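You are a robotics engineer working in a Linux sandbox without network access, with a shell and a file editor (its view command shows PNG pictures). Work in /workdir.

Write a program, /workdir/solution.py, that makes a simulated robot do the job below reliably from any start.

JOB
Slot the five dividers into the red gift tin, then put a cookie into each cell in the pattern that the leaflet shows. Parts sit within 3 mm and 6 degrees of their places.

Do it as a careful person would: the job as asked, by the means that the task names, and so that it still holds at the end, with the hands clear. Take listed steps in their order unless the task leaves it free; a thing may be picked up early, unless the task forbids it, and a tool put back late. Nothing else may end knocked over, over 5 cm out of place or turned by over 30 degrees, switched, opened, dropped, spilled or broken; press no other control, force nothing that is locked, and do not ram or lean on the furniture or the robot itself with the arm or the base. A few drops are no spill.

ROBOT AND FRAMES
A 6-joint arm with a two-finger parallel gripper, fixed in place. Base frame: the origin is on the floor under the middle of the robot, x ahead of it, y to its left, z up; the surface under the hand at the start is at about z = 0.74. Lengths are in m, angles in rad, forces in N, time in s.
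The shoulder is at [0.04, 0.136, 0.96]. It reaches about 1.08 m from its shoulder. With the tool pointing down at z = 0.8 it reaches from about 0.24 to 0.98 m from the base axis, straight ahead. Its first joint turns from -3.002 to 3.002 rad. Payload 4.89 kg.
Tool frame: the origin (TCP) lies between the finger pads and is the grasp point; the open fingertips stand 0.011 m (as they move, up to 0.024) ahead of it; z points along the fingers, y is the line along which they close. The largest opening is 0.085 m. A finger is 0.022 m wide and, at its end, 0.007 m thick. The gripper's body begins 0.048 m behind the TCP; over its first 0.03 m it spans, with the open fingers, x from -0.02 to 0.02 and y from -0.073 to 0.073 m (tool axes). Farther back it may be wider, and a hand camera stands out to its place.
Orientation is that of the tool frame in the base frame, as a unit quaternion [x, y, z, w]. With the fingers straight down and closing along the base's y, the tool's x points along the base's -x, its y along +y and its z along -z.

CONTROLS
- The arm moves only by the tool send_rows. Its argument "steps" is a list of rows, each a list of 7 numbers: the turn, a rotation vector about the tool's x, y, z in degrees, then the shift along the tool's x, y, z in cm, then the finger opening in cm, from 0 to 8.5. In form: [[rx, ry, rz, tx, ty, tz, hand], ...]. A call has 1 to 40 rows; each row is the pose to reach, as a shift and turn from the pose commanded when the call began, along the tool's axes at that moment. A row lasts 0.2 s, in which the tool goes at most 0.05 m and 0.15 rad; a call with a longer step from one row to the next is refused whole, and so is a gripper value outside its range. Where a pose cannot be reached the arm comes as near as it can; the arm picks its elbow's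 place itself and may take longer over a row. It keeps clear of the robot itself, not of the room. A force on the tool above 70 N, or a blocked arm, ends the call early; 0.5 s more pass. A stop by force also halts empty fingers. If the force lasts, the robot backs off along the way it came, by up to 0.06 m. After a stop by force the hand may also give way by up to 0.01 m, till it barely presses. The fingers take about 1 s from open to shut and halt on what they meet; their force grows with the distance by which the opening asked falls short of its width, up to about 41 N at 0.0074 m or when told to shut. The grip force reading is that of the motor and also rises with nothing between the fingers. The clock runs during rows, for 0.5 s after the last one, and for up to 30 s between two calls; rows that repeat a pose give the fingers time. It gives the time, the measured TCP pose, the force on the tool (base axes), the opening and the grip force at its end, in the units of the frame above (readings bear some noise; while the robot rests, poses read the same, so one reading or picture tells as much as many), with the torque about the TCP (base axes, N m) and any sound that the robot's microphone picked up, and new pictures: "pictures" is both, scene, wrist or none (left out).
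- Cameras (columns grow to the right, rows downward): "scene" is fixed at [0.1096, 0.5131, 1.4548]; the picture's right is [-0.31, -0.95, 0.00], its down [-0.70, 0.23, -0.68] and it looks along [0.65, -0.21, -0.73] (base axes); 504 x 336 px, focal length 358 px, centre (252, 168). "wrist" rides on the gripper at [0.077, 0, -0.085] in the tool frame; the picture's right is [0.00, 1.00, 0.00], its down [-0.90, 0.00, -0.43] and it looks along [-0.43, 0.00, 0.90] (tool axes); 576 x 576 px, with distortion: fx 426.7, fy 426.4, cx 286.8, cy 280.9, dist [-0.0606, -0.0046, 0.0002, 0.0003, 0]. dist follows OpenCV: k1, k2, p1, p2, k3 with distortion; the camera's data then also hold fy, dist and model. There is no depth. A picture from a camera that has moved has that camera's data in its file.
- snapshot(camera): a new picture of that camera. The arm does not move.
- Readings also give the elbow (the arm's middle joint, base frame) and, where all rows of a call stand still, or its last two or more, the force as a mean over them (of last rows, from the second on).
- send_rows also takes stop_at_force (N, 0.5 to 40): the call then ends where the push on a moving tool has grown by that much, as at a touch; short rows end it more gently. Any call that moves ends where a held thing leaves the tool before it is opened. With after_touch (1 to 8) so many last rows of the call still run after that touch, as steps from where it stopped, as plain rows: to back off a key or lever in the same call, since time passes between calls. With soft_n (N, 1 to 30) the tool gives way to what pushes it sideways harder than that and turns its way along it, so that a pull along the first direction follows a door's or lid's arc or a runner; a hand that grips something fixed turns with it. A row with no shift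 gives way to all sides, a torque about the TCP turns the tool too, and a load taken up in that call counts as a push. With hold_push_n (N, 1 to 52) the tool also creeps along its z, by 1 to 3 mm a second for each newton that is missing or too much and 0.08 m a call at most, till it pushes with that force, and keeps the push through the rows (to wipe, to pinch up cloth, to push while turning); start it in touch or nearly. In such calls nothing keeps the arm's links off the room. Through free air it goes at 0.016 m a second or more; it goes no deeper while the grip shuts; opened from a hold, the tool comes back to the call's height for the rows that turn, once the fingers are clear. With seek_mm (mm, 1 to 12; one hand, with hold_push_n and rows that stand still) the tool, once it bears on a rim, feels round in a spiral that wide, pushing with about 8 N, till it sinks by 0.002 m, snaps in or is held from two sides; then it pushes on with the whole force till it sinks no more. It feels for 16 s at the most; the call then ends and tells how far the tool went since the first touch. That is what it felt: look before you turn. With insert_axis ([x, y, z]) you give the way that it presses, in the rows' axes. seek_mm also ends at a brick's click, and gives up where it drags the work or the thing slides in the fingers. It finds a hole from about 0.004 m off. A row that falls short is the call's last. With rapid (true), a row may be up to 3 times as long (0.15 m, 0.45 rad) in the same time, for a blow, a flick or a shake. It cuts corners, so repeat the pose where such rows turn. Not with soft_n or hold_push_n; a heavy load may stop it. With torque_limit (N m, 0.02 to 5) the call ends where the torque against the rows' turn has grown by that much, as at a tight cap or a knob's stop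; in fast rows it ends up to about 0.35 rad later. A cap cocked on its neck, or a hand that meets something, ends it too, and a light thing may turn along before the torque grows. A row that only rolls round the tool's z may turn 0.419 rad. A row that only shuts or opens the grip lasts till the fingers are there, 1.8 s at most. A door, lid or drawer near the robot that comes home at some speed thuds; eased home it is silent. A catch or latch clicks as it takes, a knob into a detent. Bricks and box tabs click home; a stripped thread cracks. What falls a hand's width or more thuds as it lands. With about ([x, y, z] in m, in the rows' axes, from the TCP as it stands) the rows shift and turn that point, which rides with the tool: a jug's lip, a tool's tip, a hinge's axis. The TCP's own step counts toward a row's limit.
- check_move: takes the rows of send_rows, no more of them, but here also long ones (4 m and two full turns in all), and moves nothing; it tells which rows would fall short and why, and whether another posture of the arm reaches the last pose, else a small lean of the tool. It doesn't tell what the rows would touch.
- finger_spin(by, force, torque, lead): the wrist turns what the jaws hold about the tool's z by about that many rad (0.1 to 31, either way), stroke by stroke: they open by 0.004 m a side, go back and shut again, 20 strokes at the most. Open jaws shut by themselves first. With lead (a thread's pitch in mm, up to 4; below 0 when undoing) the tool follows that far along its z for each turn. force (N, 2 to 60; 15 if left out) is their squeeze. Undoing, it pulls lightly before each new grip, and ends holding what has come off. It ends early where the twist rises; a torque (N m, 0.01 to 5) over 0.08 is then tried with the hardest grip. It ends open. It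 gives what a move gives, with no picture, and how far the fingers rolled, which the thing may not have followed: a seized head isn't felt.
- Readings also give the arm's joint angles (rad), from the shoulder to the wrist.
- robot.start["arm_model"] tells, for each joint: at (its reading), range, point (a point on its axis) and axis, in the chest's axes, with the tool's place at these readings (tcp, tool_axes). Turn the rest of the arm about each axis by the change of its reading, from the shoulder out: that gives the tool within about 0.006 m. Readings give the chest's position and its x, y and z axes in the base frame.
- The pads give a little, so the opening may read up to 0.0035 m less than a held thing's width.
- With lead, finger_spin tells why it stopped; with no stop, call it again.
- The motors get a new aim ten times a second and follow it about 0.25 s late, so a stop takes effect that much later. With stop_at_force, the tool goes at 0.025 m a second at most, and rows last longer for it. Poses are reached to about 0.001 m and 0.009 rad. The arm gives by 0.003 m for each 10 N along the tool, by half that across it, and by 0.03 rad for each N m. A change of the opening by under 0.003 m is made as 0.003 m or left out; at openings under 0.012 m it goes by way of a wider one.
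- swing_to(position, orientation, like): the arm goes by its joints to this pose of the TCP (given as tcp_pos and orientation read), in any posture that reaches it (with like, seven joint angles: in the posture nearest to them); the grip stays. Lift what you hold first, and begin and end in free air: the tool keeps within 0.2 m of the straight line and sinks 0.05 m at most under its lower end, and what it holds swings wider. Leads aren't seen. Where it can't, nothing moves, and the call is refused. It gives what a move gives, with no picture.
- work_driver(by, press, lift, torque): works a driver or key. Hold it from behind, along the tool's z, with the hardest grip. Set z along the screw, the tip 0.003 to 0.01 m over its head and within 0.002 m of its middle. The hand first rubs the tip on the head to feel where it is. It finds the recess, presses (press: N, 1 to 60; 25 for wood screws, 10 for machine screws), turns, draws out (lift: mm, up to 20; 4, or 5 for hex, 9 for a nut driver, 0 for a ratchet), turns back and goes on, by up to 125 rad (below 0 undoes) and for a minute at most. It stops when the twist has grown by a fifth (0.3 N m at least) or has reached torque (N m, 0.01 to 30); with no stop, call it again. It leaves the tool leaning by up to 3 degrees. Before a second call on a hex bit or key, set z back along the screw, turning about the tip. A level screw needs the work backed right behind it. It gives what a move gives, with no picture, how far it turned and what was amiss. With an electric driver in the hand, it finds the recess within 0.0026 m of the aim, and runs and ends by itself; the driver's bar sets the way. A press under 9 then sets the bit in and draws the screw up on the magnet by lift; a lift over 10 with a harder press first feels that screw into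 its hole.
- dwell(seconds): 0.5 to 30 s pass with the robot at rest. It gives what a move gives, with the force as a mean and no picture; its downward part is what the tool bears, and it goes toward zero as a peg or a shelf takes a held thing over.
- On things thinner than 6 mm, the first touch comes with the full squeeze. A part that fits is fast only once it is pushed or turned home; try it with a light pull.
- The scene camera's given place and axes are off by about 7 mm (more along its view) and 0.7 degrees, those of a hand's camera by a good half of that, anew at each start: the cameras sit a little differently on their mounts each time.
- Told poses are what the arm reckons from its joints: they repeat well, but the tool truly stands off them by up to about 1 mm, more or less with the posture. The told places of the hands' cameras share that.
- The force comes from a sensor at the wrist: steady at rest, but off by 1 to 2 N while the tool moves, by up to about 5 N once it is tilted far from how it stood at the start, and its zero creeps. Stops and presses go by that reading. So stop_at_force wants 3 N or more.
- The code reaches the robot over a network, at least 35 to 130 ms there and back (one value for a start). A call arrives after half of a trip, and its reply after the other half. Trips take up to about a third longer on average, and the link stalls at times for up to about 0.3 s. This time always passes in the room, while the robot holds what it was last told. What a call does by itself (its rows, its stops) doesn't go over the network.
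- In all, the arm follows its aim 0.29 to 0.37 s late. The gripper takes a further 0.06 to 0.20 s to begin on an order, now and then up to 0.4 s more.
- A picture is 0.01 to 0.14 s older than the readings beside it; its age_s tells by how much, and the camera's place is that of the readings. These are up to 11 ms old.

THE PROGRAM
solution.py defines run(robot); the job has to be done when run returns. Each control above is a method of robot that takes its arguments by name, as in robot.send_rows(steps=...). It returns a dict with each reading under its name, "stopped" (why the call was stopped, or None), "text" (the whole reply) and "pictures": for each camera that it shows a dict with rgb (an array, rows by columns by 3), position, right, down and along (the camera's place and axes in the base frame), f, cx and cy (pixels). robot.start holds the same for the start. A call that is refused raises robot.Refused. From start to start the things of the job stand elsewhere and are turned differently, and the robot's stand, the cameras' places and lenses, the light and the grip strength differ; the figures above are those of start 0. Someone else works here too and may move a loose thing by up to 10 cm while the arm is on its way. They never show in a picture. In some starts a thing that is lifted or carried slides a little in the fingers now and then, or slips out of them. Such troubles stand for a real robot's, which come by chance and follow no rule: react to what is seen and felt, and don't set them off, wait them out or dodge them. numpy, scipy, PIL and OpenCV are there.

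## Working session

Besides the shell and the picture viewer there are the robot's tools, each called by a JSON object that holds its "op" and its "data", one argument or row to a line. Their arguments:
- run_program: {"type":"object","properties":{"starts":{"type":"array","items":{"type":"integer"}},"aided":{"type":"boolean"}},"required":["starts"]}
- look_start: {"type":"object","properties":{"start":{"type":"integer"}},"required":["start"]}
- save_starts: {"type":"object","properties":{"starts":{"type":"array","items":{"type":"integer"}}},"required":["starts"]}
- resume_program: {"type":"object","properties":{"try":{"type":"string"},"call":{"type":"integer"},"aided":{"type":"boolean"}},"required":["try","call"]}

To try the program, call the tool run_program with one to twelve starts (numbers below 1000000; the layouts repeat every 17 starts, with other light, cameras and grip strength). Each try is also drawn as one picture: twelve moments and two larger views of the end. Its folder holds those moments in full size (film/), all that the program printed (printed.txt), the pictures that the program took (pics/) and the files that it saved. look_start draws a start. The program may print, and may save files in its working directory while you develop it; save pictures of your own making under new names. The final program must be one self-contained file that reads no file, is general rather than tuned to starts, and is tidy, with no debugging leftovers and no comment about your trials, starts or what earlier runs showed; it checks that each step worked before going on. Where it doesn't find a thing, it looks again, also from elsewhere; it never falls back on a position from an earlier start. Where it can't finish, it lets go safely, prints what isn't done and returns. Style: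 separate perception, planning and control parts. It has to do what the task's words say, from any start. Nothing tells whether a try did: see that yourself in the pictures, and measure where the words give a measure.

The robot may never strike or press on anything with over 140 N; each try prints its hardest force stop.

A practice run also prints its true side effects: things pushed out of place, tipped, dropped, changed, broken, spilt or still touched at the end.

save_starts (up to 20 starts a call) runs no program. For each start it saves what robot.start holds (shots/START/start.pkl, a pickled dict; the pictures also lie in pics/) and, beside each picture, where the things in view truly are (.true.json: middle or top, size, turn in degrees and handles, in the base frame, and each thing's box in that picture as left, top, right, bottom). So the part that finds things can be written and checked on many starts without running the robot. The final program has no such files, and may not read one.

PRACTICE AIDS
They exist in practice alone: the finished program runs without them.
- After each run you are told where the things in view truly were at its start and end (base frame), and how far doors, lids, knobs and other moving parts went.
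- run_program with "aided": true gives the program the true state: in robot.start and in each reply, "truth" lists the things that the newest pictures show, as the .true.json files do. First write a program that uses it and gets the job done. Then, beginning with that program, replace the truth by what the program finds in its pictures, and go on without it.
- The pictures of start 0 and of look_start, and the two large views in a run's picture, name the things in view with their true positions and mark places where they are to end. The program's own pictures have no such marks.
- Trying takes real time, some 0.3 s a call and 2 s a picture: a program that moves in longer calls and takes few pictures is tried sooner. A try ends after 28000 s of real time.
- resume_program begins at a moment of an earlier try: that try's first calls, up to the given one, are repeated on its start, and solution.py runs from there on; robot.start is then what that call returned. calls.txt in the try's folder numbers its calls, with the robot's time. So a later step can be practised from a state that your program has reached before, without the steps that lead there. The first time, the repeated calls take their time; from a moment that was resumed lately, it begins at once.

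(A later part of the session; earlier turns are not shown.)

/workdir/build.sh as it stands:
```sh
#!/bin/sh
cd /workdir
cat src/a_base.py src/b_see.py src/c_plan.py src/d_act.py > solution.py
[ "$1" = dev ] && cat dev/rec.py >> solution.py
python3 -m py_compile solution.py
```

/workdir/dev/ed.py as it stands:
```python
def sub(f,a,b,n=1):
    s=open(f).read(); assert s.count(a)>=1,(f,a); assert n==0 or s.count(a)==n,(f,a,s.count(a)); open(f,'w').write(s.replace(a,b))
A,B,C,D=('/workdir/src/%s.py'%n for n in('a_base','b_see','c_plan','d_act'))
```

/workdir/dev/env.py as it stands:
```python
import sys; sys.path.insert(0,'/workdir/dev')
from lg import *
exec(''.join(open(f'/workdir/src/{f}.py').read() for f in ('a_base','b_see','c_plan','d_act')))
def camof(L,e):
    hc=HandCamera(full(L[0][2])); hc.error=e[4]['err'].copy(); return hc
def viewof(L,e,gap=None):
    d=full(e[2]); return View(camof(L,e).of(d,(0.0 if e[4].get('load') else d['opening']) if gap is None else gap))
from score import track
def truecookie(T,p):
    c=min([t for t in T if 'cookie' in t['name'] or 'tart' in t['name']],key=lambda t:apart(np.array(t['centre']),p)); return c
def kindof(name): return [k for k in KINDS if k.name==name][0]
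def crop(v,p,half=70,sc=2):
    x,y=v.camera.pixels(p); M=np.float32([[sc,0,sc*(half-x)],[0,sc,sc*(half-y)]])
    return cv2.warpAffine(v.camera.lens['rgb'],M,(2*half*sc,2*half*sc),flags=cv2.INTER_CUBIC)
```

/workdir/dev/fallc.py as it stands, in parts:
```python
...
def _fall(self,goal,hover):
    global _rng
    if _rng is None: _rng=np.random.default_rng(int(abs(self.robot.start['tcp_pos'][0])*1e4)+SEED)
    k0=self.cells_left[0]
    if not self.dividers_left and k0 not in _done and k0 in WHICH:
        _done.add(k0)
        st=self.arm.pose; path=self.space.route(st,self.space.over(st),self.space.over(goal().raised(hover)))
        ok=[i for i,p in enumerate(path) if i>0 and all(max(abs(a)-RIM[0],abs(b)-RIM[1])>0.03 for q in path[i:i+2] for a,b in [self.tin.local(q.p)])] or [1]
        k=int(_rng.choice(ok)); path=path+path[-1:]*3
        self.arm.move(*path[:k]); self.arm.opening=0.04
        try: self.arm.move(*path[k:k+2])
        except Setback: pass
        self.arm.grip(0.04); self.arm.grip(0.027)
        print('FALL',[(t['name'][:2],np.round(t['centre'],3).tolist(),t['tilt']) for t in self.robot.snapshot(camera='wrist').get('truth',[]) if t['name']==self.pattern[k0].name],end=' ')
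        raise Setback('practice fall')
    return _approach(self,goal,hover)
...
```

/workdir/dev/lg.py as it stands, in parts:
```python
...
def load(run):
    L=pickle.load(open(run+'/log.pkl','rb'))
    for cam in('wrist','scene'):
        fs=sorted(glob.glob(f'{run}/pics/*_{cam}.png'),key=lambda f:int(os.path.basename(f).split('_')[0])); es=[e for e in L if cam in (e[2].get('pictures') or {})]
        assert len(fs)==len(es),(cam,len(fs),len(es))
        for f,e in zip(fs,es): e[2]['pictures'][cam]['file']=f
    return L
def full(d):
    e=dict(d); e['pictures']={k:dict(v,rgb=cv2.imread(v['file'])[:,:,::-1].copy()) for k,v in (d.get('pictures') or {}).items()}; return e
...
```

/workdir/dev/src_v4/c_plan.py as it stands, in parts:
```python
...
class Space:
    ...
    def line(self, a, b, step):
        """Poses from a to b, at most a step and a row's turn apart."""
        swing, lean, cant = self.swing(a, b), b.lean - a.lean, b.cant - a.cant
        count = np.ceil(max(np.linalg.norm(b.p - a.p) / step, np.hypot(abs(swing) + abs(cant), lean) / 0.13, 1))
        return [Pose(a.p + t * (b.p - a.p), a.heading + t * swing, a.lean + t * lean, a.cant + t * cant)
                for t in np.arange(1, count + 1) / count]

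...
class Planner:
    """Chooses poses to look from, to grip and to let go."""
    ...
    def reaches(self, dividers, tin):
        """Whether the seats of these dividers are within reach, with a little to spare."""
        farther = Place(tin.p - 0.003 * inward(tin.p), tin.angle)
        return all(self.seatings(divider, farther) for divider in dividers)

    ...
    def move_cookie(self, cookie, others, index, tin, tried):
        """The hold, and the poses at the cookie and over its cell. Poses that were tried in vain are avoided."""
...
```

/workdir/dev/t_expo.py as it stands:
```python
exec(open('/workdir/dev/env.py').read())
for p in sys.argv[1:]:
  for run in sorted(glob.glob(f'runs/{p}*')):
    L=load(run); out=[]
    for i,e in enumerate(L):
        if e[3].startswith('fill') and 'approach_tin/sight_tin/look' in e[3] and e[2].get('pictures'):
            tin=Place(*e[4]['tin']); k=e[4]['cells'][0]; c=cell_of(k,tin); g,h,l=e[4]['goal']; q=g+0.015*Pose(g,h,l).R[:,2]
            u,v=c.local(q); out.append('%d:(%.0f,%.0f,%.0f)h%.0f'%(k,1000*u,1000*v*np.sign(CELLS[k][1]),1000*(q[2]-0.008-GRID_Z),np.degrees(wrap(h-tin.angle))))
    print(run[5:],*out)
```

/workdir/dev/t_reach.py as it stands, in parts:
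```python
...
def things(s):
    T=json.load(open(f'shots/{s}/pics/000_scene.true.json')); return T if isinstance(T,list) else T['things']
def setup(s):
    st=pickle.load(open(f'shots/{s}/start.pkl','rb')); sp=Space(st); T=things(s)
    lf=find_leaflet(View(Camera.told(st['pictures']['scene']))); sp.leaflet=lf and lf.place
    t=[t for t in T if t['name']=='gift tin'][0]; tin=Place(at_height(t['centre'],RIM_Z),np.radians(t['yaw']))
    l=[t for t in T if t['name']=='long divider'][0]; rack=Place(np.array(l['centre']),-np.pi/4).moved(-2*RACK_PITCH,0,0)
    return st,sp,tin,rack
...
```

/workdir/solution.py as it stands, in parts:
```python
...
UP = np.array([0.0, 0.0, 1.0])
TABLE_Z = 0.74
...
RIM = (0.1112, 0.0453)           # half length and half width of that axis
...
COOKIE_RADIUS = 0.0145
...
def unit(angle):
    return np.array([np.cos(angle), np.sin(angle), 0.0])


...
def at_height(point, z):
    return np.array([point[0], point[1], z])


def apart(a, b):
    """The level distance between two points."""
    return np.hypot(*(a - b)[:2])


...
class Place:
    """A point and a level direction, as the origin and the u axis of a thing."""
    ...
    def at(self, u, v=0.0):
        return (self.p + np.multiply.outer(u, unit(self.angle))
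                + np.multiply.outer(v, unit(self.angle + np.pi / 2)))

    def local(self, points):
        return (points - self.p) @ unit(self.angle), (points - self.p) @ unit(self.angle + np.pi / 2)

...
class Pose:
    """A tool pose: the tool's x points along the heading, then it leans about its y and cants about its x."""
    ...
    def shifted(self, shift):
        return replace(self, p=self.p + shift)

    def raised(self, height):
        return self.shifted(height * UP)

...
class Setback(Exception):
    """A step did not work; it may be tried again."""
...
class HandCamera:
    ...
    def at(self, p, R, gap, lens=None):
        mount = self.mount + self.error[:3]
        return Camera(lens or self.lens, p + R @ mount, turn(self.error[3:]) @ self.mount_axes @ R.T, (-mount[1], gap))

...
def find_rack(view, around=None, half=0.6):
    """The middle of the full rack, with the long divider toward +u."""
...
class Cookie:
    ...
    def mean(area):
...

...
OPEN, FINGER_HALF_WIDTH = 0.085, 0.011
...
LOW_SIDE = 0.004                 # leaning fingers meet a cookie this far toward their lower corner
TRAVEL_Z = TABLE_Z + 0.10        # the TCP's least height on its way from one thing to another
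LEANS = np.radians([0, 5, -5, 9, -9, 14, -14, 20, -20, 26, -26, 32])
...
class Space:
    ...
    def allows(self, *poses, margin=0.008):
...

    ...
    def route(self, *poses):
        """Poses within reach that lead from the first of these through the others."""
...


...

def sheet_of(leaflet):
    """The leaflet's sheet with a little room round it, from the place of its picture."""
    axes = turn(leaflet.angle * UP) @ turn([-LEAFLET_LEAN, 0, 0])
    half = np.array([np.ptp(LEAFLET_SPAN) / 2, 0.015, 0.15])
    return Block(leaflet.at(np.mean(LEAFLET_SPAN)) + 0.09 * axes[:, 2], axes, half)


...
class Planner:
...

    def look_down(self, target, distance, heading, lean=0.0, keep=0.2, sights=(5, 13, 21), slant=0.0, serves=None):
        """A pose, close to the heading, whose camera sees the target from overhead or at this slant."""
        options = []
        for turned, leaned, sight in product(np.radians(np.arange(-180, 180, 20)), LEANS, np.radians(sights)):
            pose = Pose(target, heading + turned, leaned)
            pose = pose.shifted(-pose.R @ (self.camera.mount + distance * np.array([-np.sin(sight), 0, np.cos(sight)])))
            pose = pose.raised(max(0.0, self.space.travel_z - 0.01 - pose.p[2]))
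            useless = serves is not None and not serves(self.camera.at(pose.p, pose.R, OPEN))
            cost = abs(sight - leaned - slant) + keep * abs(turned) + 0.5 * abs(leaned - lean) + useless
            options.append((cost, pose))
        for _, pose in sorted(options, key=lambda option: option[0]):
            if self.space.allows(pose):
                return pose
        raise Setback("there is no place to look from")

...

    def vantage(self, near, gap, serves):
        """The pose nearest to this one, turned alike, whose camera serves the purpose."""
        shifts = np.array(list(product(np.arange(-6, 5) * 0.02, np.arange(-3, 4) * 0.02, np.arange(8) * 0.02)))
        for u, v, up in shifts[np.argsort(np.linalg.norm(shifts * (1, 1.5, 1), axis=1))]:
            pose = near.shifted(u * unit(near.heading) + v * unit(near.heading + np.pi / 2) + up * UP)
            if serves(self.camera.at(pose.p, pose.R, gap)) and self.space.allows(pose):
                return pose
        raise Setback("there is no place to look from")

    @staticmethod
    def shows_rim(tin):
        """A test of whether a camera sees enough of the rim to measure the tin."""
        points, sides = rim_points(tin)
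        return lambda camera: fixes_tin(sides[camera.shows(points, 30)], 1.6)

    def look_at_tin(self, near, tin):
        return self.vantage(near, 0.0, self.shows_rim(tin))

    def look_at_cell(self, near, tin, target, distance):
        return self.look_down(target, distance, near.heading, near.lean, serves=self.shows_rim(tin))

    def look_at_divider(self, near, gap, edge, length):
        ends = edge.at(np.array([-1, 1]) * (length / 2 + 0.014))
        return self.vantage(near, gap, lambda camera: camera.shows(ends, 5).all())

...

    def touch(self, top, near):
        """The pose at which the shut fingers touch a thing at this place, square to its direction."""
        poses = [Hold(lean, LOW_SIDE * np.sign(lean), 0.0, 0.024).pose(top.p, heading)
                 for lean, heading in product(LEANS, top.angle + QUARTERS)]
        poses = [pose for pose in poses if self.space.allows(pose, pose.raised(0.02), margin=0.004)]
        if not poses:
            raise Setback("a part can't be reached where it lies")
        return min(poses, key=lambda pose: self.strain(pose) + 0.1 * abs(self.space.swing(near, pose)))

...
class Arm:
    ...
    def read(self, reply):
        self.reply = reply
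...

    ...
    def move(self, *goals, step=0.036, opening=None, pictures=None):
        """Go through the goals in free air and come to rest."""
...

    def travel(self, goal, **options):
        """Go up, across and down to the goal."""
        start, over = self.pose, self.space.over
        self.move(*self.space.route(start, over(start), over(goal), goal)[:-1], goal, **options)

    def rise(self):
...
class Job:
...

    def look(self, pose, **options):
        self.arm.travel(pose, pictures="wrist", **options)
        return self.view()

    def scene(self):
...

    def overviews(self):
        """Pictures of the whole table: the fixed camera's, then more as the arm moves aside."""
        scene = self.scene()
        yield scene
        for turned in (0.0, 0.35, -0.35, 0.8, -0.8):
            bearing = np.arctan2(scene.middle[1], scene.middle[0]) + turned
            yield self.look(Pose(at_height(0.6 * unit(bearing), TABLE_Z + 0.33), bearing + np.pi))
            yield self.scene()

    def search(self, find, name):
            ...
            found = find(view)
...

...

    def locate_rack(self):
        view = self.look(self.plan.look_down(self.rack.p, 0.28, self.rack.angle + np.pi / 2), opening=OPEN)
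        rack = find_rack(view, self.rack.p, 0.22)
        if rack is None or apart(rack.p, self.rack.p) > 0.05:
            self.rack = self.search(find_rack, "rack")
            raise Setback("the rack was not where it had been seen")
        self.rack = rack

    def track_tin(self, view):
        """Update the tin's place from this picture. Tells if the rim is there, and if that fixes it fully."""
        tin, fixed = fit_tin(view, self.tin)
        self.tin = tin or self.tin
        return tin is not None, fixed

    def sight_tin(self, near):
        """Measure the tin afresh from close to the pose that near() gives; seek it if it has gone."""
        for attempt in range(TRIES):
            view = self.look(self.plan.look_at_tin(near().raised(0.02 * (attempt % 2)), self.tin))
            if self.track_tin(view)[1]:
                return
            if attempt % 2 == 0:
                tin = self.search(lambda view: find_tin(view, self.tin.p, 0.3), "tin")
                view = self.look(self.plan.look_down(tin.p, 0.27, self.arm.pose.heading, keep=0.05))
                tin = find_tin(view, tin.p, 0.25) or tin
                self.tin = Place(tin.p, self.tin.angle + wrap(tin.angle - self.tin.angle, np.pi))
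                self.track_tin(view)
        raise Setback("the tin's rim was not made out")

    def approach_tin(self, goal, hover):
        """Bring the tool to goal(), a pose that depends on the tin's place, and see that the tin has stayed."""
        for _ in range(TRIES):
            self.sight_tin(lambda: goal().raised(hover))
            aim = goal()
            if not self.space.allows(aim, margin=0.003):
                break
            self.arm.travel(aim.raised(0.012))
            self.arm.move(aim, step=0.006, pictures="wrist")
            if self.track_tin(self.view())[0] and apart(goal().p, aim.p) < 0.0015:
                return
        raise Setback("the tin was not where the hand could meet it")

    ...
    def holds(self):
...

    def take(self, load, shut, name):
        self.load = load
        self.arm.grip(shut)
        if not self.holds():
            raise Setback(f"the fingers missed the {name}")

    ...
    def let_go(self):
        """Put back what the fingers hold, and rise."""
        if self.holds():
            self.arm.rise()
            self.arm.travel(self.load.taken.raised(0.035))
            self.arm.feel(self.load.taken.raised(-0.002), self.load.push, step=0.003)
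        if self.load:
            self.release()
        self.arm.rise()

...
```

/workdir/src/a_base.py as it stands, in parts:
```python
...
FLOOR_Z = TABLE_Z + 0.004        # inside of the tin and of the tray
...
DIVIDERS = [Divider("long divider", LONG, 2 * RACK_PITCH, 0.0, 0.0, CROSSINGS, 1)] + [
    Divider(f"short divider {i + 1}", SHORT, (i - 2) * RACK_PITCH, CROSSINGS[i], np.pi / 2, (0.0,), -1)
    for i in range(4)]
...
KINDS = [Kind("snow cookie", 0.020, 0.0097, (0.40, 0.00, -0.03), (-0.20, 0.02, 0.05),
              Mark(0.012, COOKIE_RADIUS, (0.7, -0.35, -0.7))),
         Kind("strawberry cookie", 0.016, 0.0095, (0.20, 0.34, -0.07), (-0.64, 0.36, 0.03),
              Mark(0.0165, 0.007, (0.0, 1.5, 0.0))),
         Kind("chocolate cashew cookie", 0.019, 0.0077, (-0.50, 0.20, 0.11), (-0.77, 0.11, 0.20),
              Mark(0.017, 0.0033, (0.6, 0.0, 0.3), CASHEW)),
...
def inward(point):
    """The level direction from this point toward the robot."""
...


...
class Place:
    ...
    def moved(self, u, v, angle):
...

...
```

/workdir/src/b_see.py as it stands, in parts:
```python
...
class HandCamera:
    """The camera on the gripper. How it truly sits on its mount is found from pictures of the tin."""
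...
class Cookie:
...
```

```bash
cd /workdir && python3 - <<'EOF'
exec(open('dev/ed.py').read())
# overviews
sub(D,'''        for turned in (0.0, 0.35, -0.35, 0.8, -0.8):
            bearing = np.arctan2(scene.middle[1], scene.middle[0]) + turned
            yield self.look(Pose(at_height(0.6 * unit(bearing), TABLE_Z + 0.33), bearing + np.pi))
            yield self.scene()
''','''        for pose in self.plan.overviews(scene.middle):
            yield self.look(pose)
            yield self.scene()
''')
sub(C,'''    def look_down(self, target''','''    @staticmethod
    def overviews(middle):
        """Poses high above the table that see its far part, then its near part, on both sides of this point."""
        return [Pose(at_height(distance * unit(bearing), TABLE_Z + 0.36), bearing + np.pi, lean)
                for distance, lean, spread in ((0.68, -0.35, 0.35), (0.6, 0.0, 0.6))
                for bearing in np.arctan2(middle[1], middle[0]) + np.array([0, spread, -spread])]

    def look_down(self, target''')
sub(D,'''    def locate_rack(self):
        view = self.look(self.plan.look_down(self.rack.p, 0.28, self.rack.angle + np.pi / 2), opening=OPEN)
        rack = find_rack(view, self.rack.p, 0.22)
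        if rack is None or apart(rack.p, self.rack.p) > 0.05:
            self.rack = self.search(find_rack, "rack")
            raise Setback("the rack was not where it had been seen")
        self.rack = rack
''','''    def locate_rack(self):
        """Measure the rack from above; seek it again if it isn't where it was seen."""
        def from_above(guess):
            view = self.look(self.plan.look_down(guess.p, 0.28, guess.angle + np.pi / 2), opening=OPEN)
            rack = find_rack(view, guess.p, 0.22)
            return rack if rack and apart(rack.p, guess.p) < 0.06 else None

        def confirmed(view):
            guess = find_rack(view)
            return guess and from_above(guess)

        self.rack = from_above(self.rack) or self.search(confirmed, "rack")
''')
# carrying round the tin
sub(C,'''def sheet_of(leaflet):''','''def over_tin(points, tin):
    """At which of these points a cookie would overhang the tin."""
    u, v = tin.local(points)
    return np.maximum(abs(u) - RIM[0], abs(v) - RIM[1]) < COOKIE_RADIUS


def sheet_of(leaflet):''')
sub(C,'''    def vantage(self, near, gap, serves):
        """The pose nearest to this one, turned alike, whose camera serves the purpose."""
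        shifts = np.array(list(product(np.arange(-6, 5) * 0.02, np.arange(-3, 4) * 0.02, np.arange(8) * 0.02)))
        for u, v, up in shifts[np.argsort(np.linalg.norm(shifts * (1, 1.5, 1), axis=1))]:
            pose = near.shifted(u * unit(near.heading) + v * unit(near.heading + np.pi / 2) + up * UP)
            if serves(self.camera.at(pose.p, pose.R, gap)) and self.space.allows(pose):
''','''    def vantage(self, near, gap, serves, shunned=None):
        """The pose nearest to this one, turned alike, whose camera serves the purpose.

        If a tin is shunned, the pose is rather beside it than over any other part of it."""
        u, v, up = 0.02 * np.array(list(product(range(-6, 7), range(-6, 7), range(8)))).T
        points = Place(near.p, near.heading).at(u, v) + np.outer(up, UP)
        costs = np.linalg.norm([u, 1.5 * v, up], axis=0)
        if shunned:
            costs += up + 0.2 * over_tin(points, shunned) * (np.hypot(u, v) > 0)
        for pose in (replace(near, p=point) for point in points[np.argsort(costs)]):
            if serves(self.camera.at(pose.p, pose.R, gap)) and self.space.allows(pose):
''')
sub(C,'''    def look_at_tin(self, near, tin):
        return self.vantage(near, 0.0, self.shows_rim(tin))
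''','''    def look_at_tin(self, near, tin, with_cookie):
        return self.vantage(near, 0.0, self.shows_rim(tin), tin if with_cookie else None)
''')
sub(C,'''    def touch(self, top, near):''','''    def way_round(self, start, goal, tin):
        """Stops beside the tin on the way to the goal, so that a cookie is carried over no cell but its own."""
        lines = [(-size - BERTH, middle, size + BERTH) for size, middle in zip(RIM, tin.local(goal.p))]
        stops = [replace(goal, p=at_height(tin.at(u, v), self.space.travel_z)) for u, v in product(*lines)]
        stops = [stop for stop in stops if self.space.allows(stop)]
        legs = {(a, b): 0.01 + apart(a.p, b.p) * (1 + 20 * over_tin(np.linspace(a.p, b.p, 100), tin).mean())
                for a, b in product([start, *stops], [*stops, goal])}
        return min((way for count in range(4) for way in permutations(stops, count)),
                   key=lambda way: sum(legs[leg] for leg in zip((start, *way), (*way, goal))))

    def touch(self, top, near):''')
sub(C,"TRAVEL_Z = TABLE_Z + 0.10 ","BERTH = 0.03                     # from the tin's rim to the middle of a cookie that is carried past it\nTRAVEL_Z = TABLE_Z + 0.10 ")
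sub(D,'''    def travel(self, goal, **options):
        """Go up, across and down to the goal."""
        start, over = self.pose, self.space.over
        self.move(*self.space.route(start, over(start), over(goal), goal)[:-1], goal, **options)
''','''    def travel(self, goal, stops=(), **options):
        """Go up, across by way of the stops, and down to the goal."""
        start, over = self.pose, self.space.over
        self.move(*self.space.route(start, over(start), *stops, over(goal), goal)[:-1], goal, **options)
''')
sub(D,'''    def look(self, pose, **options):
        self.arm.travel(pose, pictures="wrist", **options)
''','''    def look(self, pose, **options):
        self.travel(pose, pictures="wrist", **options)
''')
sub(D,"self.plan.look_at_tin(near().raised(0.02 * (attempt % 2)), self.tin))","self.plan.look_at_tin(near().raised(0.02 * (attempt % 2)), self.tin, self.has_cookie()))")
sub(D,"            self.arm.travel(aim.raised(0.012))","            self.travel(aim.raised(0.012))")
sub(D,"            self.arm.travel(self.load.taken.raised(0.035))","            self.travel(self.load.taken.raised(0.035))")
sub(D,'''    def take(self, load, shut, name):''','''    def has_cookie(self):
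        return self.holds() and not self.dividers_left

    def travel(self, goal, **options):
        stops = self.plan.way_round(self.arm.pose, goal, self.tin) if self.has_cookie() else ()
        self.arm.travel(goal, stops, **options)

    def take(self, load, shut, name):''')
EOF
./build.sh && awk 'length>120' solution.py; cat dev/t_reach.py | head -40
```

```text
exec(open('/workdir/dev/env.py').read())
import pickle
def things(s):
    T=json.load(open(f'shots/{s}/pics/000_scene.true.json')); return T if isinstance(T,list) else T['things']
def setup(s):
    st=pickle.load(open(f'shots/{s}/start.pkl','rb')); sp=Space(st); T=things(s)
    lf=find_leaflet(View(Camera.told(st['pictures']['scene']))); sp.leaflet=lf and lf.place
    t=[t for t in T if t['name']=='gift tin'][0]; tin=Place(at_height(t['centre'],RIM_Z),np.radians(t['yaw']))
    l=[t for t in T if t['name']=='long divider'][0]; rack=Place(np.array(l['centre']),-np.pi/4).moved(-2*RACK_PITCH,0,0)
    return st,sp,tin,rack
if __name__=='__main__':
  for s in list(range(17))+[1711,1728,1745,1762,1708,1725,1714,1731,1716,1733]:
    st,sp,tin,rack=setup(s); o=[]
    for d in DIVIDERS:
        seat=seat_of(d,tin); best=[]
        for leans in (LEANS[:1],LEANS[:5],LEANS):
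            best.append(max(sp.spare(p.raised(0.06))[0] for lean in leans for al in ((0,) if d.length==LONG else(-.02,.02)) for w in(0,np.pi) for p in [Hold(lean,al,-0.014,0.024).pose(seat.p,seat.angle+w)] if sp.clearance(p)>0.033 and sp.spare(p)[1]>0.12))
        o.append('%3.0f/%3.0f/%3.0f'%tuple(1000*np.array(best)))
    print(s%17,s,np.round(sp.shoulder,3),sp.leaflet is not None,*o)
```

```bash
cd /workdir && cat > dev/t_way.py <<'EOF'
__name__='x'
exec(open('/workdir/dev/t_reach.py').read())
import time
pat=[0,1,2,3,4,4,3,2,1,0]; ims=[]
for s in range(17):
    st,sp,tin,rack=setup(s); pl=Planner(sp,HandCamera(st)); T=things(s)
    if np.cos(tin.angle-sp.leaflet.angle)<0: tin=tin.moved(0,0,np.pi)
    while not pl.reaches(DIVIDERS,tin): tin=Place(tin.p+0.015*inward(tin.p),tin.angle)
    C=[Cookie(kindof(t['name']),at_height(t['centre'],FLOOR_Z)) for t in T if 'cookie' in t['name'] or 'tart' in t['name']]
    im=np.full((260,300,3),255,np.uint8); px=lambda p:tuple(np.int32(np.array([150,130])+np.array(tin.local(p))*[600,-600]))
    cv2.rectangle(im,px(tin.at(-RIM[0],RIM[1])),px(tin.at(RIM[0],-RIM[1])),(0,0,200),1); cv2.line(im,px(sp.leaflet.at(-.39,-.026)),px(sp.leaflet.at(.09,-.026)),(0,0,0),2); cv2.putText(im,str(s),(3,14),0,.5,(0,0,0))
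    out=[]; tt=0
    for i in range(10):
        ck=[c for c in C if c.kind is KINDS[pat[i]]][0]; C.remove(ck)
        hold,take,put=pl.move_cookie(ck,C,i,tin,[]); t0=time.time()
        look=pl.look_at_tin(put.raised(0.04),tin,True); path=[take.raised(0.02)]
        for g in (look,put.raised(0.012)):
            a=path[-1]; path+=sp.route(a,sp.over(a),*pl.way_round(a,g,tin),sp.over(g),g)
        tt=max(tt,time.time()-t0)
        P=np.vstack([np.linspace(a.p,b.p,10,endpoint=False) for a,b in zip(path,path[1:])]); bad=over_tin(P,tin)&(np.linalg.norm((P-put.p)[:,:2],axis=1)>0.008)
        out.append('%.1f%s%d'%(bad.sum()*0.02,'!' if over_tin(look.p,tin) and apart(look.p,put.p)>.001 else '/',100*(look.p[2]-put.p[2])))
        cv2.polylines(im,[np.array([px(p) for p in P])],False,[(200,0,0),(0,150,0)][i//5],1); cv2.circle(im,px(look.p),3,(255,0,255),-1)
    print(s,*out,'cpu %.2f'%tt); ims.append(im)
ims.append(ims[0]*0); cv2.imwrite('v/a.png',np.vstack([np.hstack(ims[i:i+6]) for i in (0,6,12)]))
EOF
python3 dev/t_way.py
```

```text
0 0.3/4 0.2/4 0.2/6 0.2/4 0.2/4 0.3/4 0.2/4 0.2/6 0.2/4 0.2/4 cpu 0.02
1 0.2/4 0.2/4 0.2/6 0.2/4 0.2/4 0.2/4 0.3/8 0.2/6 0.2/4 0.2/4 cpu 0.02
2 0.3/4 0.2/6 0.2/4 0.2/4 0.2/4 0.3/4 0.2/6 0.2/6 0.2/4 0.2/6 cpu 0.01
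3 0.3/4 0.2/6 0.2/6 0.2/4 0.2/4 0.3/4 0.2/4 0.2/6 0.2/4 0.2/4 cpu 0.01
4 0.2/4 0.2/4 0.2/6 0.2/4 0.3/4 0.2/6 0.2/4 0.2/4 0.2/4 0.3/4 cpu 0.01
5 0.2/6 0.2/4 0.2/6 0.2/4 0.3/4 0.2/6 0.2/4 0.2/6 0.2/4 0.3/4 cpu 0.01
6 0.3/10 0.2/6 0.2/6 0.2/4 0.2/4 0.2/6 0.2/6 0.2/6 0.2/4 0.2/6 cpu 0.02
7 0.2/4 0.2/4 0.2/6 0.2/4 0.2/4 0.2/4 0.2/4 0.2/6 0.2/4 0.3/4 cpu 0.01
8 0.2/4 0.5/4 0.6/6 0.5/4 0.5/8 0.2/8 0.3/10 0.2/6 0.6/14 0.2/10 cpu 0.04
9 0.2/6 0.2/4 0.2/6 0.2/4 0.3/4 0.2/4 0.2/4 0.2/4 0.2/4 0.3/4 cpu 0.01
10 0.2/4 0.5/4 0.6/6 0.5/4 0.2/4 0.2/8 0.3/10 0.2/6 0.3/10 0.2/6 cpu 0.01
11 0.2/6 0.2/4 0.2/6 0.2/4 0.5/10 0.2/6 0.2/4 0.2/6 0.2/6 0.2/8 cpu 0.02
12 0.2/4 0.2/4 0.2/6 0.2/4 0.2/4 0.2/4 0.2/4 0.2/6 0.2/4 0.3/4 cpu 0.02
13 0.2/4 0.2/4 0.2/6 0.2/4 0.3/4 0.2/4 0.2/4 0.2/6 0.2/4 0.3/4 cpu 0.02
14 0.6/6 0.5/6 0.3/6 0.2/4 0.2/4 0.2/6 0.2/6 0.2/6 0.2/4 0.2/4 cpu 0.01
15 0.2/6 0.2/4 0.2/6 0.2/4 0.3/4 0.2/6 0.2/4 0.2/4 0.2/4 0.3/4 cpu 0.01
16 0.2/4 0.5/4 0.6/12 0.5/4 0.5/4 0.2/8 0.3/10 0.2/6 0.3/8 0.2/6 cpu 0.03
```

View /workdir/v/a.png

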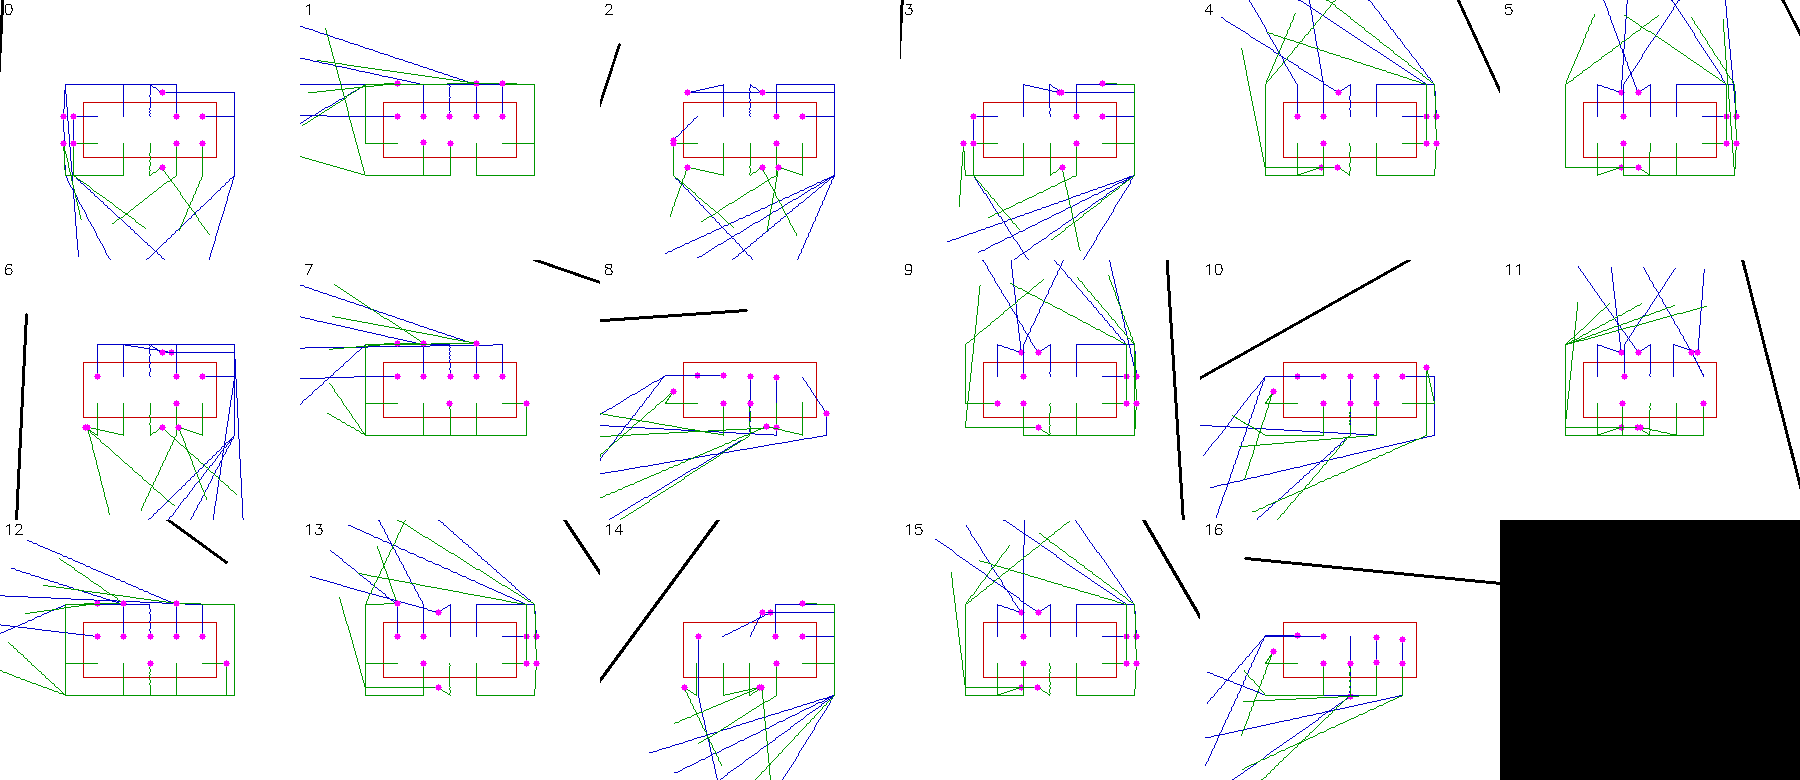

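```bash
cd /workdir && ./build.sh dev
```

```text
(no output)
```

{"op": "run_program", "data": {
  "starts": [112,113,3052],
  "aided": true
}}

```text
start 112: the program ran to its end; ended at 374 s after 180 calls; force stops 0; side effects: none; picture: runs/046_start112/film.png
truly, at the start (base frame, m): gift tin middle [0.785, 0.433, 0.752], turned -68.0 degrees; long divider middle [0.934, 0.18, 0.761], turned 45.0 degrees; short divider middle [0.838, 0.276, 0.761], turned 45.0 degrees; short divider middle [0.862, 0.252, 0.761], turned 45.0 degrees; short divider middle [0.886, 0.228, 0.761], turned 45.0 degrees; short divider middle [0.91, 0.204, 0.761], turned 45.0 degrees; pineapple tart middle [0.547, 0.588, 0.755], turned -123.0 degrees; pineapple tart middle [0.581, 0.54, 0.755], turned -154.0 degrees; pandan cookie middle [0.636, 0.648, 0.752], turned 43.0 degrees; pandan cookie middle [0.672, 0.598, 0.752], turned -2.0 degrees; chocolate cashew cookie middle [0.459, 0.528, 0.754], turned 96.0 degrees; chocolate cashew cookie middle [0.494, 0.479, 0.754], turned -170.0 degrees; strawberry cookie middle [0.592, 0.618, 0.752], turned 68.0 degrees; strawberry cookie middle [0.628, 0.569, 0.752], turned -137.0 degrees; snow cookie middle [0.504, 0.559, 0.754], turned 113.0 degrees; snow cookie middle [0.536, 0.506, 0.754], turned -19.0 degrees
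truly, at the end (base frame, m): gift tin middle [0.785, 0.433, 0.752], turned -68.0 degrees; long divider middle [0.785, 0.433, 0.759], turned 112.0 degrees; short divider middle [0.81, 0.372, 0.759], turned 22.0 degrees; short divider middle [0.793, 0.412, 0.759], turned 22.0 degrees; short divider middle [0.776, 0.453, 0.759], turned 22.0 degrees; short divider middle [0.76, 0.494, 0.759], turned 22.0 degrees; pineapple tart middle [0.84, 0.359, 0.755], turned -127.0 degrees; pineapple tart middle [0.731, 0.506, 0.755], turned -158.0 degrees; pandan cookie middle [0.823, 0.401, 0.752], turned 34.0 degrees; pandan cookie middle [0.747, 0.465, 0.752], turned -26.0 degrees; chocolate cashew cookie middle [0.806, 0.442, 0.754], turned 88.0 degrees; chocolate cashew cookie middle [0.764, 0.425, 0.754], turned -179.0 degrees; strawberry cookie middle [0.789, 0.482, 0.752], turned 59.0 degrees; strawberry cookie middle [0.78, 0.384, 0.752], turned -145.0 degrees; snow cookie middle [0.772, 0.522, 0.754], turned 108.0 degrees; snow cookie middle [0.798, 0.343, 0.754], turned -28.0 degrees
Setback: the chocolate cashew cookie is no longer where it was seen
The dividers and the cookies are in place.

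start 113: the program ran to its end; ended at 434 s after 197 calls; force stops 0; side effects: none; picture: runs/046_start113/film.png
truly, at the start (base frame, m): gift tin middle [0.683, 0.58, 0.752], turned 36.0 degrees; long divider middle [0.899, 0.286, 0.761], turned 45.0 degrees; short divider middle [0.803, 0.383, 0.761], turned 45.0 degrees; short divider middle [0.827, 0.359, 0.761], turned 45.0 degrees; short divider middle [0.851, 0.334, 0.761], turned 45.0 degrees; short divider middle [0.875, 0.31, 0.761], turned 45.0 degrees; pineapple tart middle [0.541, 0.728, 0.755], turned -122.0 degrees; pineapple tart middle [0.576, 0.68, 0.755], turned -153.0 degrees; pandan cookie middle [0.629, 0.789, 0.752], turned 44.0 degrees; pandan cookie middle [0.666, 0.74, 0.752], turned -1.0 degrees; chocolate cashew cookie middle [0.454, 0.667, 0.754], turned 97.0 degrees; chocolate cashew cookie middle [0.49, 0.618, 0.754], turned -169.0 degrees; strawberry cookie middle [0.586, 0.758, 0.752], turned 69.0 degrees; strawberry cookie middle [0.622, 0.71, 0.752], turned -136.0 degrees; snow cookie middle [0.499, 0.699, 0.754], turned 114.0 degrees; snow cookie middle [0.531, 0.646, 0.754], turned -18.0 degrees
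truly, at the end (base frame, m): gift tin middle [0.672, 0.57, 0.752], turned 37.0 degrees; long divider middle [0.672, 0.57, 0.759], turned 37.0 degrees; short divider middle [0.619, 0.53, 0.759], turned 126.0 degrees; short divider middle [0.655, 0.557, 0.759], turned 126.0 degrees; short divider middle [0.69, 0.583, 0.759], turned 127.0 degrees; short divider middle [0.725, 0.609, 0.759], turned 127.0 degrees; pineapple tart middle [0.729, 0.64, 0.755], turned -131.0 degrees; pineapple tart middle [0.615, 0.5, 0.755], turned -161.0 degrees; pandan cookie middle [0.694, 0.614, 0.752], turned 38.0 degrees; pandan cookie middle [0.65, 0.526, 0.752], turned -10.0 degrees; chocolate cashew cookie middle [0.685, 0.552, 0.754], turned 91.0 degrees; chocolate cashew cookie middle [0.659, 0.588, 0.754], turned -172.0 degrees; strawberry cookie middle [0.72, 0.578, 0.752], turned 67.0 degrees; strawberry cookie middle [0.623, 0.562, 0.752], turned -141.0 degrees; snow cookie middle [0.756, 0.605, 0.754], turned 104.0 degrees; snow cookie middle [0.588, 0.535, 0.754], turned -21.0 degrees
The dividers and the cookies are in place.

start 3052: the program ran to its end; ended at 377 s after 178 calls; force stops 0; side effects: none; picture: runs/046_start3052/film.png
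truly, at the start (base frame, m): gift tin middle [0.746, 0.272, 0.752], turned 46.0 degrees; long divider middle [0.934, 0.11, 0.761], turned 45.0 degrees; short divider middle [0.838, 0.206, 0.761], turned 45.0 degrees; short divider middle [0.862, 0.182, 0.761], turned 45.0 degrees; short divider middle [0.886, 0.158, 0.761], turned 45.0 degrees; short divider middle [0.91, 0.134, 0.761], turned 45.0 degrees; pineapple tart middle [0.559, 0.43, 0.755], turned -106.0 degrees; pineapple tart middle [0.606, 0.393, 0.755], turned -137.0 degrees; pandan cookie middle [0.627, 0.513, 0.752], turned 60.0 degrees; pandan cookie middle [0.676, 0.475, 0.752], turned 15.0 degrees; chocolate cashew cookie middle [0.492, 0.347, 0.754], turned 113.0 degrees; chocolate cashew cookie middle [0.54, 0.31, 0.754], turned -154.0 degrees; strawberry cookie middle [0.594, 0.471, 0.752], turned 85.0 degrees; strawberry cookie middle [0.642, 0.435, 0.752], turned -120.0 degrees; snow cookie middle [0.527, 0.39, 0.754], turned 130.0 degrees; snow cookie middle [0.572, 0.348, 0.754], turned -2.0 degrees
truly, at the end (base frame, m): gift tin middle [0.747, 0.273, 0.752], turned 46.0 degrees; long divider middle [0.747, 0.272, 0.759], turned 47.0 degrees; short divider middle [0.701, 0.225, 0.759], turned -44.0 degrees; short divider middle [0.732, 0.257, 0.759], turned -44.0 degrees; short divider middle [0.762, 0.289, 0.759], turned -44.0 degrees; short divider middle [0.792, 0.32, 0.759], turned -44.0 degrees; pineapple tart middle [0.702, 0.193, 0.755], turned -100.0 degrees; pineapple tart middle [0.791, 0.352, 0.755], turned -130.0 degrees; pandan cookie middle [0.732, 0.225, 0.752], turned 61.0 degrees; pandan cookie middle [0.762, 0.32, 0.752], turned 18.0 degrees; chocolate cashew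 cookie middle [0.731, 0.288, 0.754], turned 111.0 degrees; chocolate cashew cookie middle [0.763, 0.257, 0.754], turned -153.0 degrees; strawberry cookie middle [0.7, 0.256, 0.752], turned 85.0 degrees; strawberry cookie middle [0.794, 0.29, 0.752], turned -119.0 degrees; snow cookie middle [0.67, 0.224, 0.754], turned 137.0 degrees; snow cookie middle [0.824, 0.321, 0.754], turned -2.0 degrees
Setback: the pineapple tart is no longer where it was seen
The dividers and the cookies are in place.
```

```bash
cd /workdir && ./build.sh && tail -3 solution.py && python3 dev/score.py 046 && python3 dev/t_expo.py 046 && python3 dev/events.py 046 | head -20; cat dev/events.py | head -30
```

```text
        except Exception as error:      # whatever it was, the hand still has to let go and stand clear
            print("Stopped:", error)
    print("Not done: " + ", ".join(job.undone()) if job.undone() else "The dividers and the cookies are in place.")
046_start112 t 374 tin 0 div 0.8 dz 0 tilt 0 PAT OK ck 0.7 0.8 0.5 0.8 0.2 1.5 0.8 0.6 0.3 1.2
046_start113 t 433 tin 15 div 0.7 dz 0 tilt 0 PAT OK ck 0.4 0.5 0.4 0.3 0.6 0.6 0.3 0.4 0.7 0.4 151.5* 453.1*
046_start3052 t 376 tin 1 div 1.0 dz 0 tilt 0 PAT OK ck 1.0 0.8 0.5 0.8 0.7 1.0 1.0 0.5 0.8 0.1
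046_start112 0:(-40,-60,61)h90 1:(0,0,101)h90 2:(0,0,61)h90 3:(0,0,101)h90 4:(0,0,101)h90 5:(0,-0,41)h90 6:(0,-0,41)h90 7:(-20,40,61)h180 8:(0,-0,41)h90 9:(0,-0,41)h90
046_start113 0:(40,40,61)h-180 1:(0,0,41)h-180 2:(-20,40,41)h-180 3:(41,40,44)h-180 4:(-117,40,42)h-180 5:(0,-0,41)h90 6:(2,-0,43)h-180 7:(-20,40,61)h-180 8:(-77,40,62)h-180 9:(3,-0,82)h-180
046_start3052 0:(40,40,61)h-180 1:(0,0,41)h-180 2:(-40,40,61)h-180 3:(60,40,61)h-180 4:(40,0,41)h-180 5:(40,40,61)h-180 6:(0,-0,41)h-180 7:(-40,40,61)h-180 8:(60,40,61)h-180 9:(40,-0,41)h-180
046_start112 144 MOVED chocolate cashew cookie cookie/look/travel/travel/move 65 mm tcp before [59. 35. 76.] after [-1.  0. 43.]
046_start113 14 MOVED gift tin lot_in/draw_tin_near/drag/feel 15 mm tcp before [ 14. -18.  16.] after [  2. -28.  16.]
046_start113 180 SLIDE strawberry cookie ht_tin/look/travel/travel/move [-0.3 -0.3  3. ] tilt 2
import sys,glob,pickle,numpy as np
from scipy.spatial.transform import Rotation as Rot
sys.path.insert(0,'/workdir/dev')
from score import track
for p in sys.argv[1:]:
  for run in sorted(glob.glob(f'runs/{p}*'),key=lambda r:int(r.split('start')[1])):
    L=pickle.load(open(run+'/log.pkl','rb')); ref=None; prevT=None; prevtcp=None
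    for i,e in enumerate(L):
        d=e[2]
        if 'tcp_pos' not in d: continue
        p=np.array(d['tcp_pos']); R=Rot.from_quat(d['orientation']).as_matrix(); T=[t for t in d['truth'] if not any(n in t['name'] for n in('sheet','lid','insert','leaflet'))]
        if e[4].get('load') and 'release' not in e[3]:
            t=min([t for t in T if 'tin' not in t['name']] or [None],key=lambda t:t and np.linalg.norm(np.array(t['centre'])-p-0.02*R[:,2]))
            if t:
                rel=R.T@(np.array(t['centre'])-p)*1000
                if ref is None: ref=(rel,t['tilt'],t['name'])
                elif t['name']==ref[2] and (np.linalg.norm(rel-ref[0])>2.2 or abs(t['tilt']-ref[1])>2): print(run[5:],i,'SLIDE',t['name'],e[3][-30:],(rel-ref[0]).round(1),'tilt',t['tilt']); ref=(rel,t['tilt'],t['name'])
        else: ref=None
        if prevT and not e[4].get('load'):
            for t in T:
                a=[x for x in prevT if x['name']==t['name']]; b=[x for x in T if x['name']==t['name']]
                if len(a)==len(b):
                    o=a[b.index(t)]; dd=np.linalg.norm(np.subtract(t['centre'],o['centre']))
                    if dd>0.006 and o['centre'][2]<0.765: print(run[5:],i,'MOVED',t['name'],e[3][-30:],'%.0f mm'%(1000*dd),'tcp before',(1000*(prevtcp-o['centre'])).round(0),'after',(1000*(p-o['centre'])).round(0))
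        prevT,prevtcp=T,p
```

```bash
cd /workdir && python3 - <<'EOF'
exec(open('dev/ed.py').read())
f='dev/fallc.py'
sub(f,"path=self.space.route(st,self.space.over(st),self.space.over(goal().raised(hover)))","g=goal().raised(hover); path=self.space.route(st,self.space.over(st),*self.plan.way_round(st,g,self.tin),self.space.over(g))")
sub(f,"ok=[i for i,p in enumerate(path) if i>0 and all(max(abs(a)-RIM[0],abs(b)-RIM[1])>0.03 for q in path[i:i+2] for a,b in [self.tin.local(q.p)])] or [1]",
      "ok=[i for i,p in enumerate(path) if i>0 and all(max(abs(a)-RIM[0],abs(b)-RIM[1])>0.025 for q in path[i:i+2] for a,b in [self.tin.local(q.p)])][-4:] or [1]")
sub(f,"print('FALL',[(t['name'][:2],np.round(t['centre'],3).tolist(),t['tilt']) for t in self.robot.snapshot(camera='wrist').get('truth',[]) if t['name']==self.pattern[k0].name],end=' ')",
      "print('FALL',k0,[(np.round(1000*np.array(self.tin.local(np.array(t['centre'])))).tolist(),t['tilt']) for t in self.robot.snapshot(camera='wrist').get('truth',[]) if t['name']==self.pattern[k0].name and apart(np.array(t['centre']),self.arm.p)<0.1],end=' ')")
EOF
cat src/a_base.py src/b_see.py src/c_plan.py src/d_act.py > solution.py; echo "SEED=1; WHICH=(0,2,3,4,6,8,9)" >> solution.py; cat dev/fallc.py dev/rec.py >> solution.py; python3 -m py_compile solution.py
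```

```text
(no output)
```

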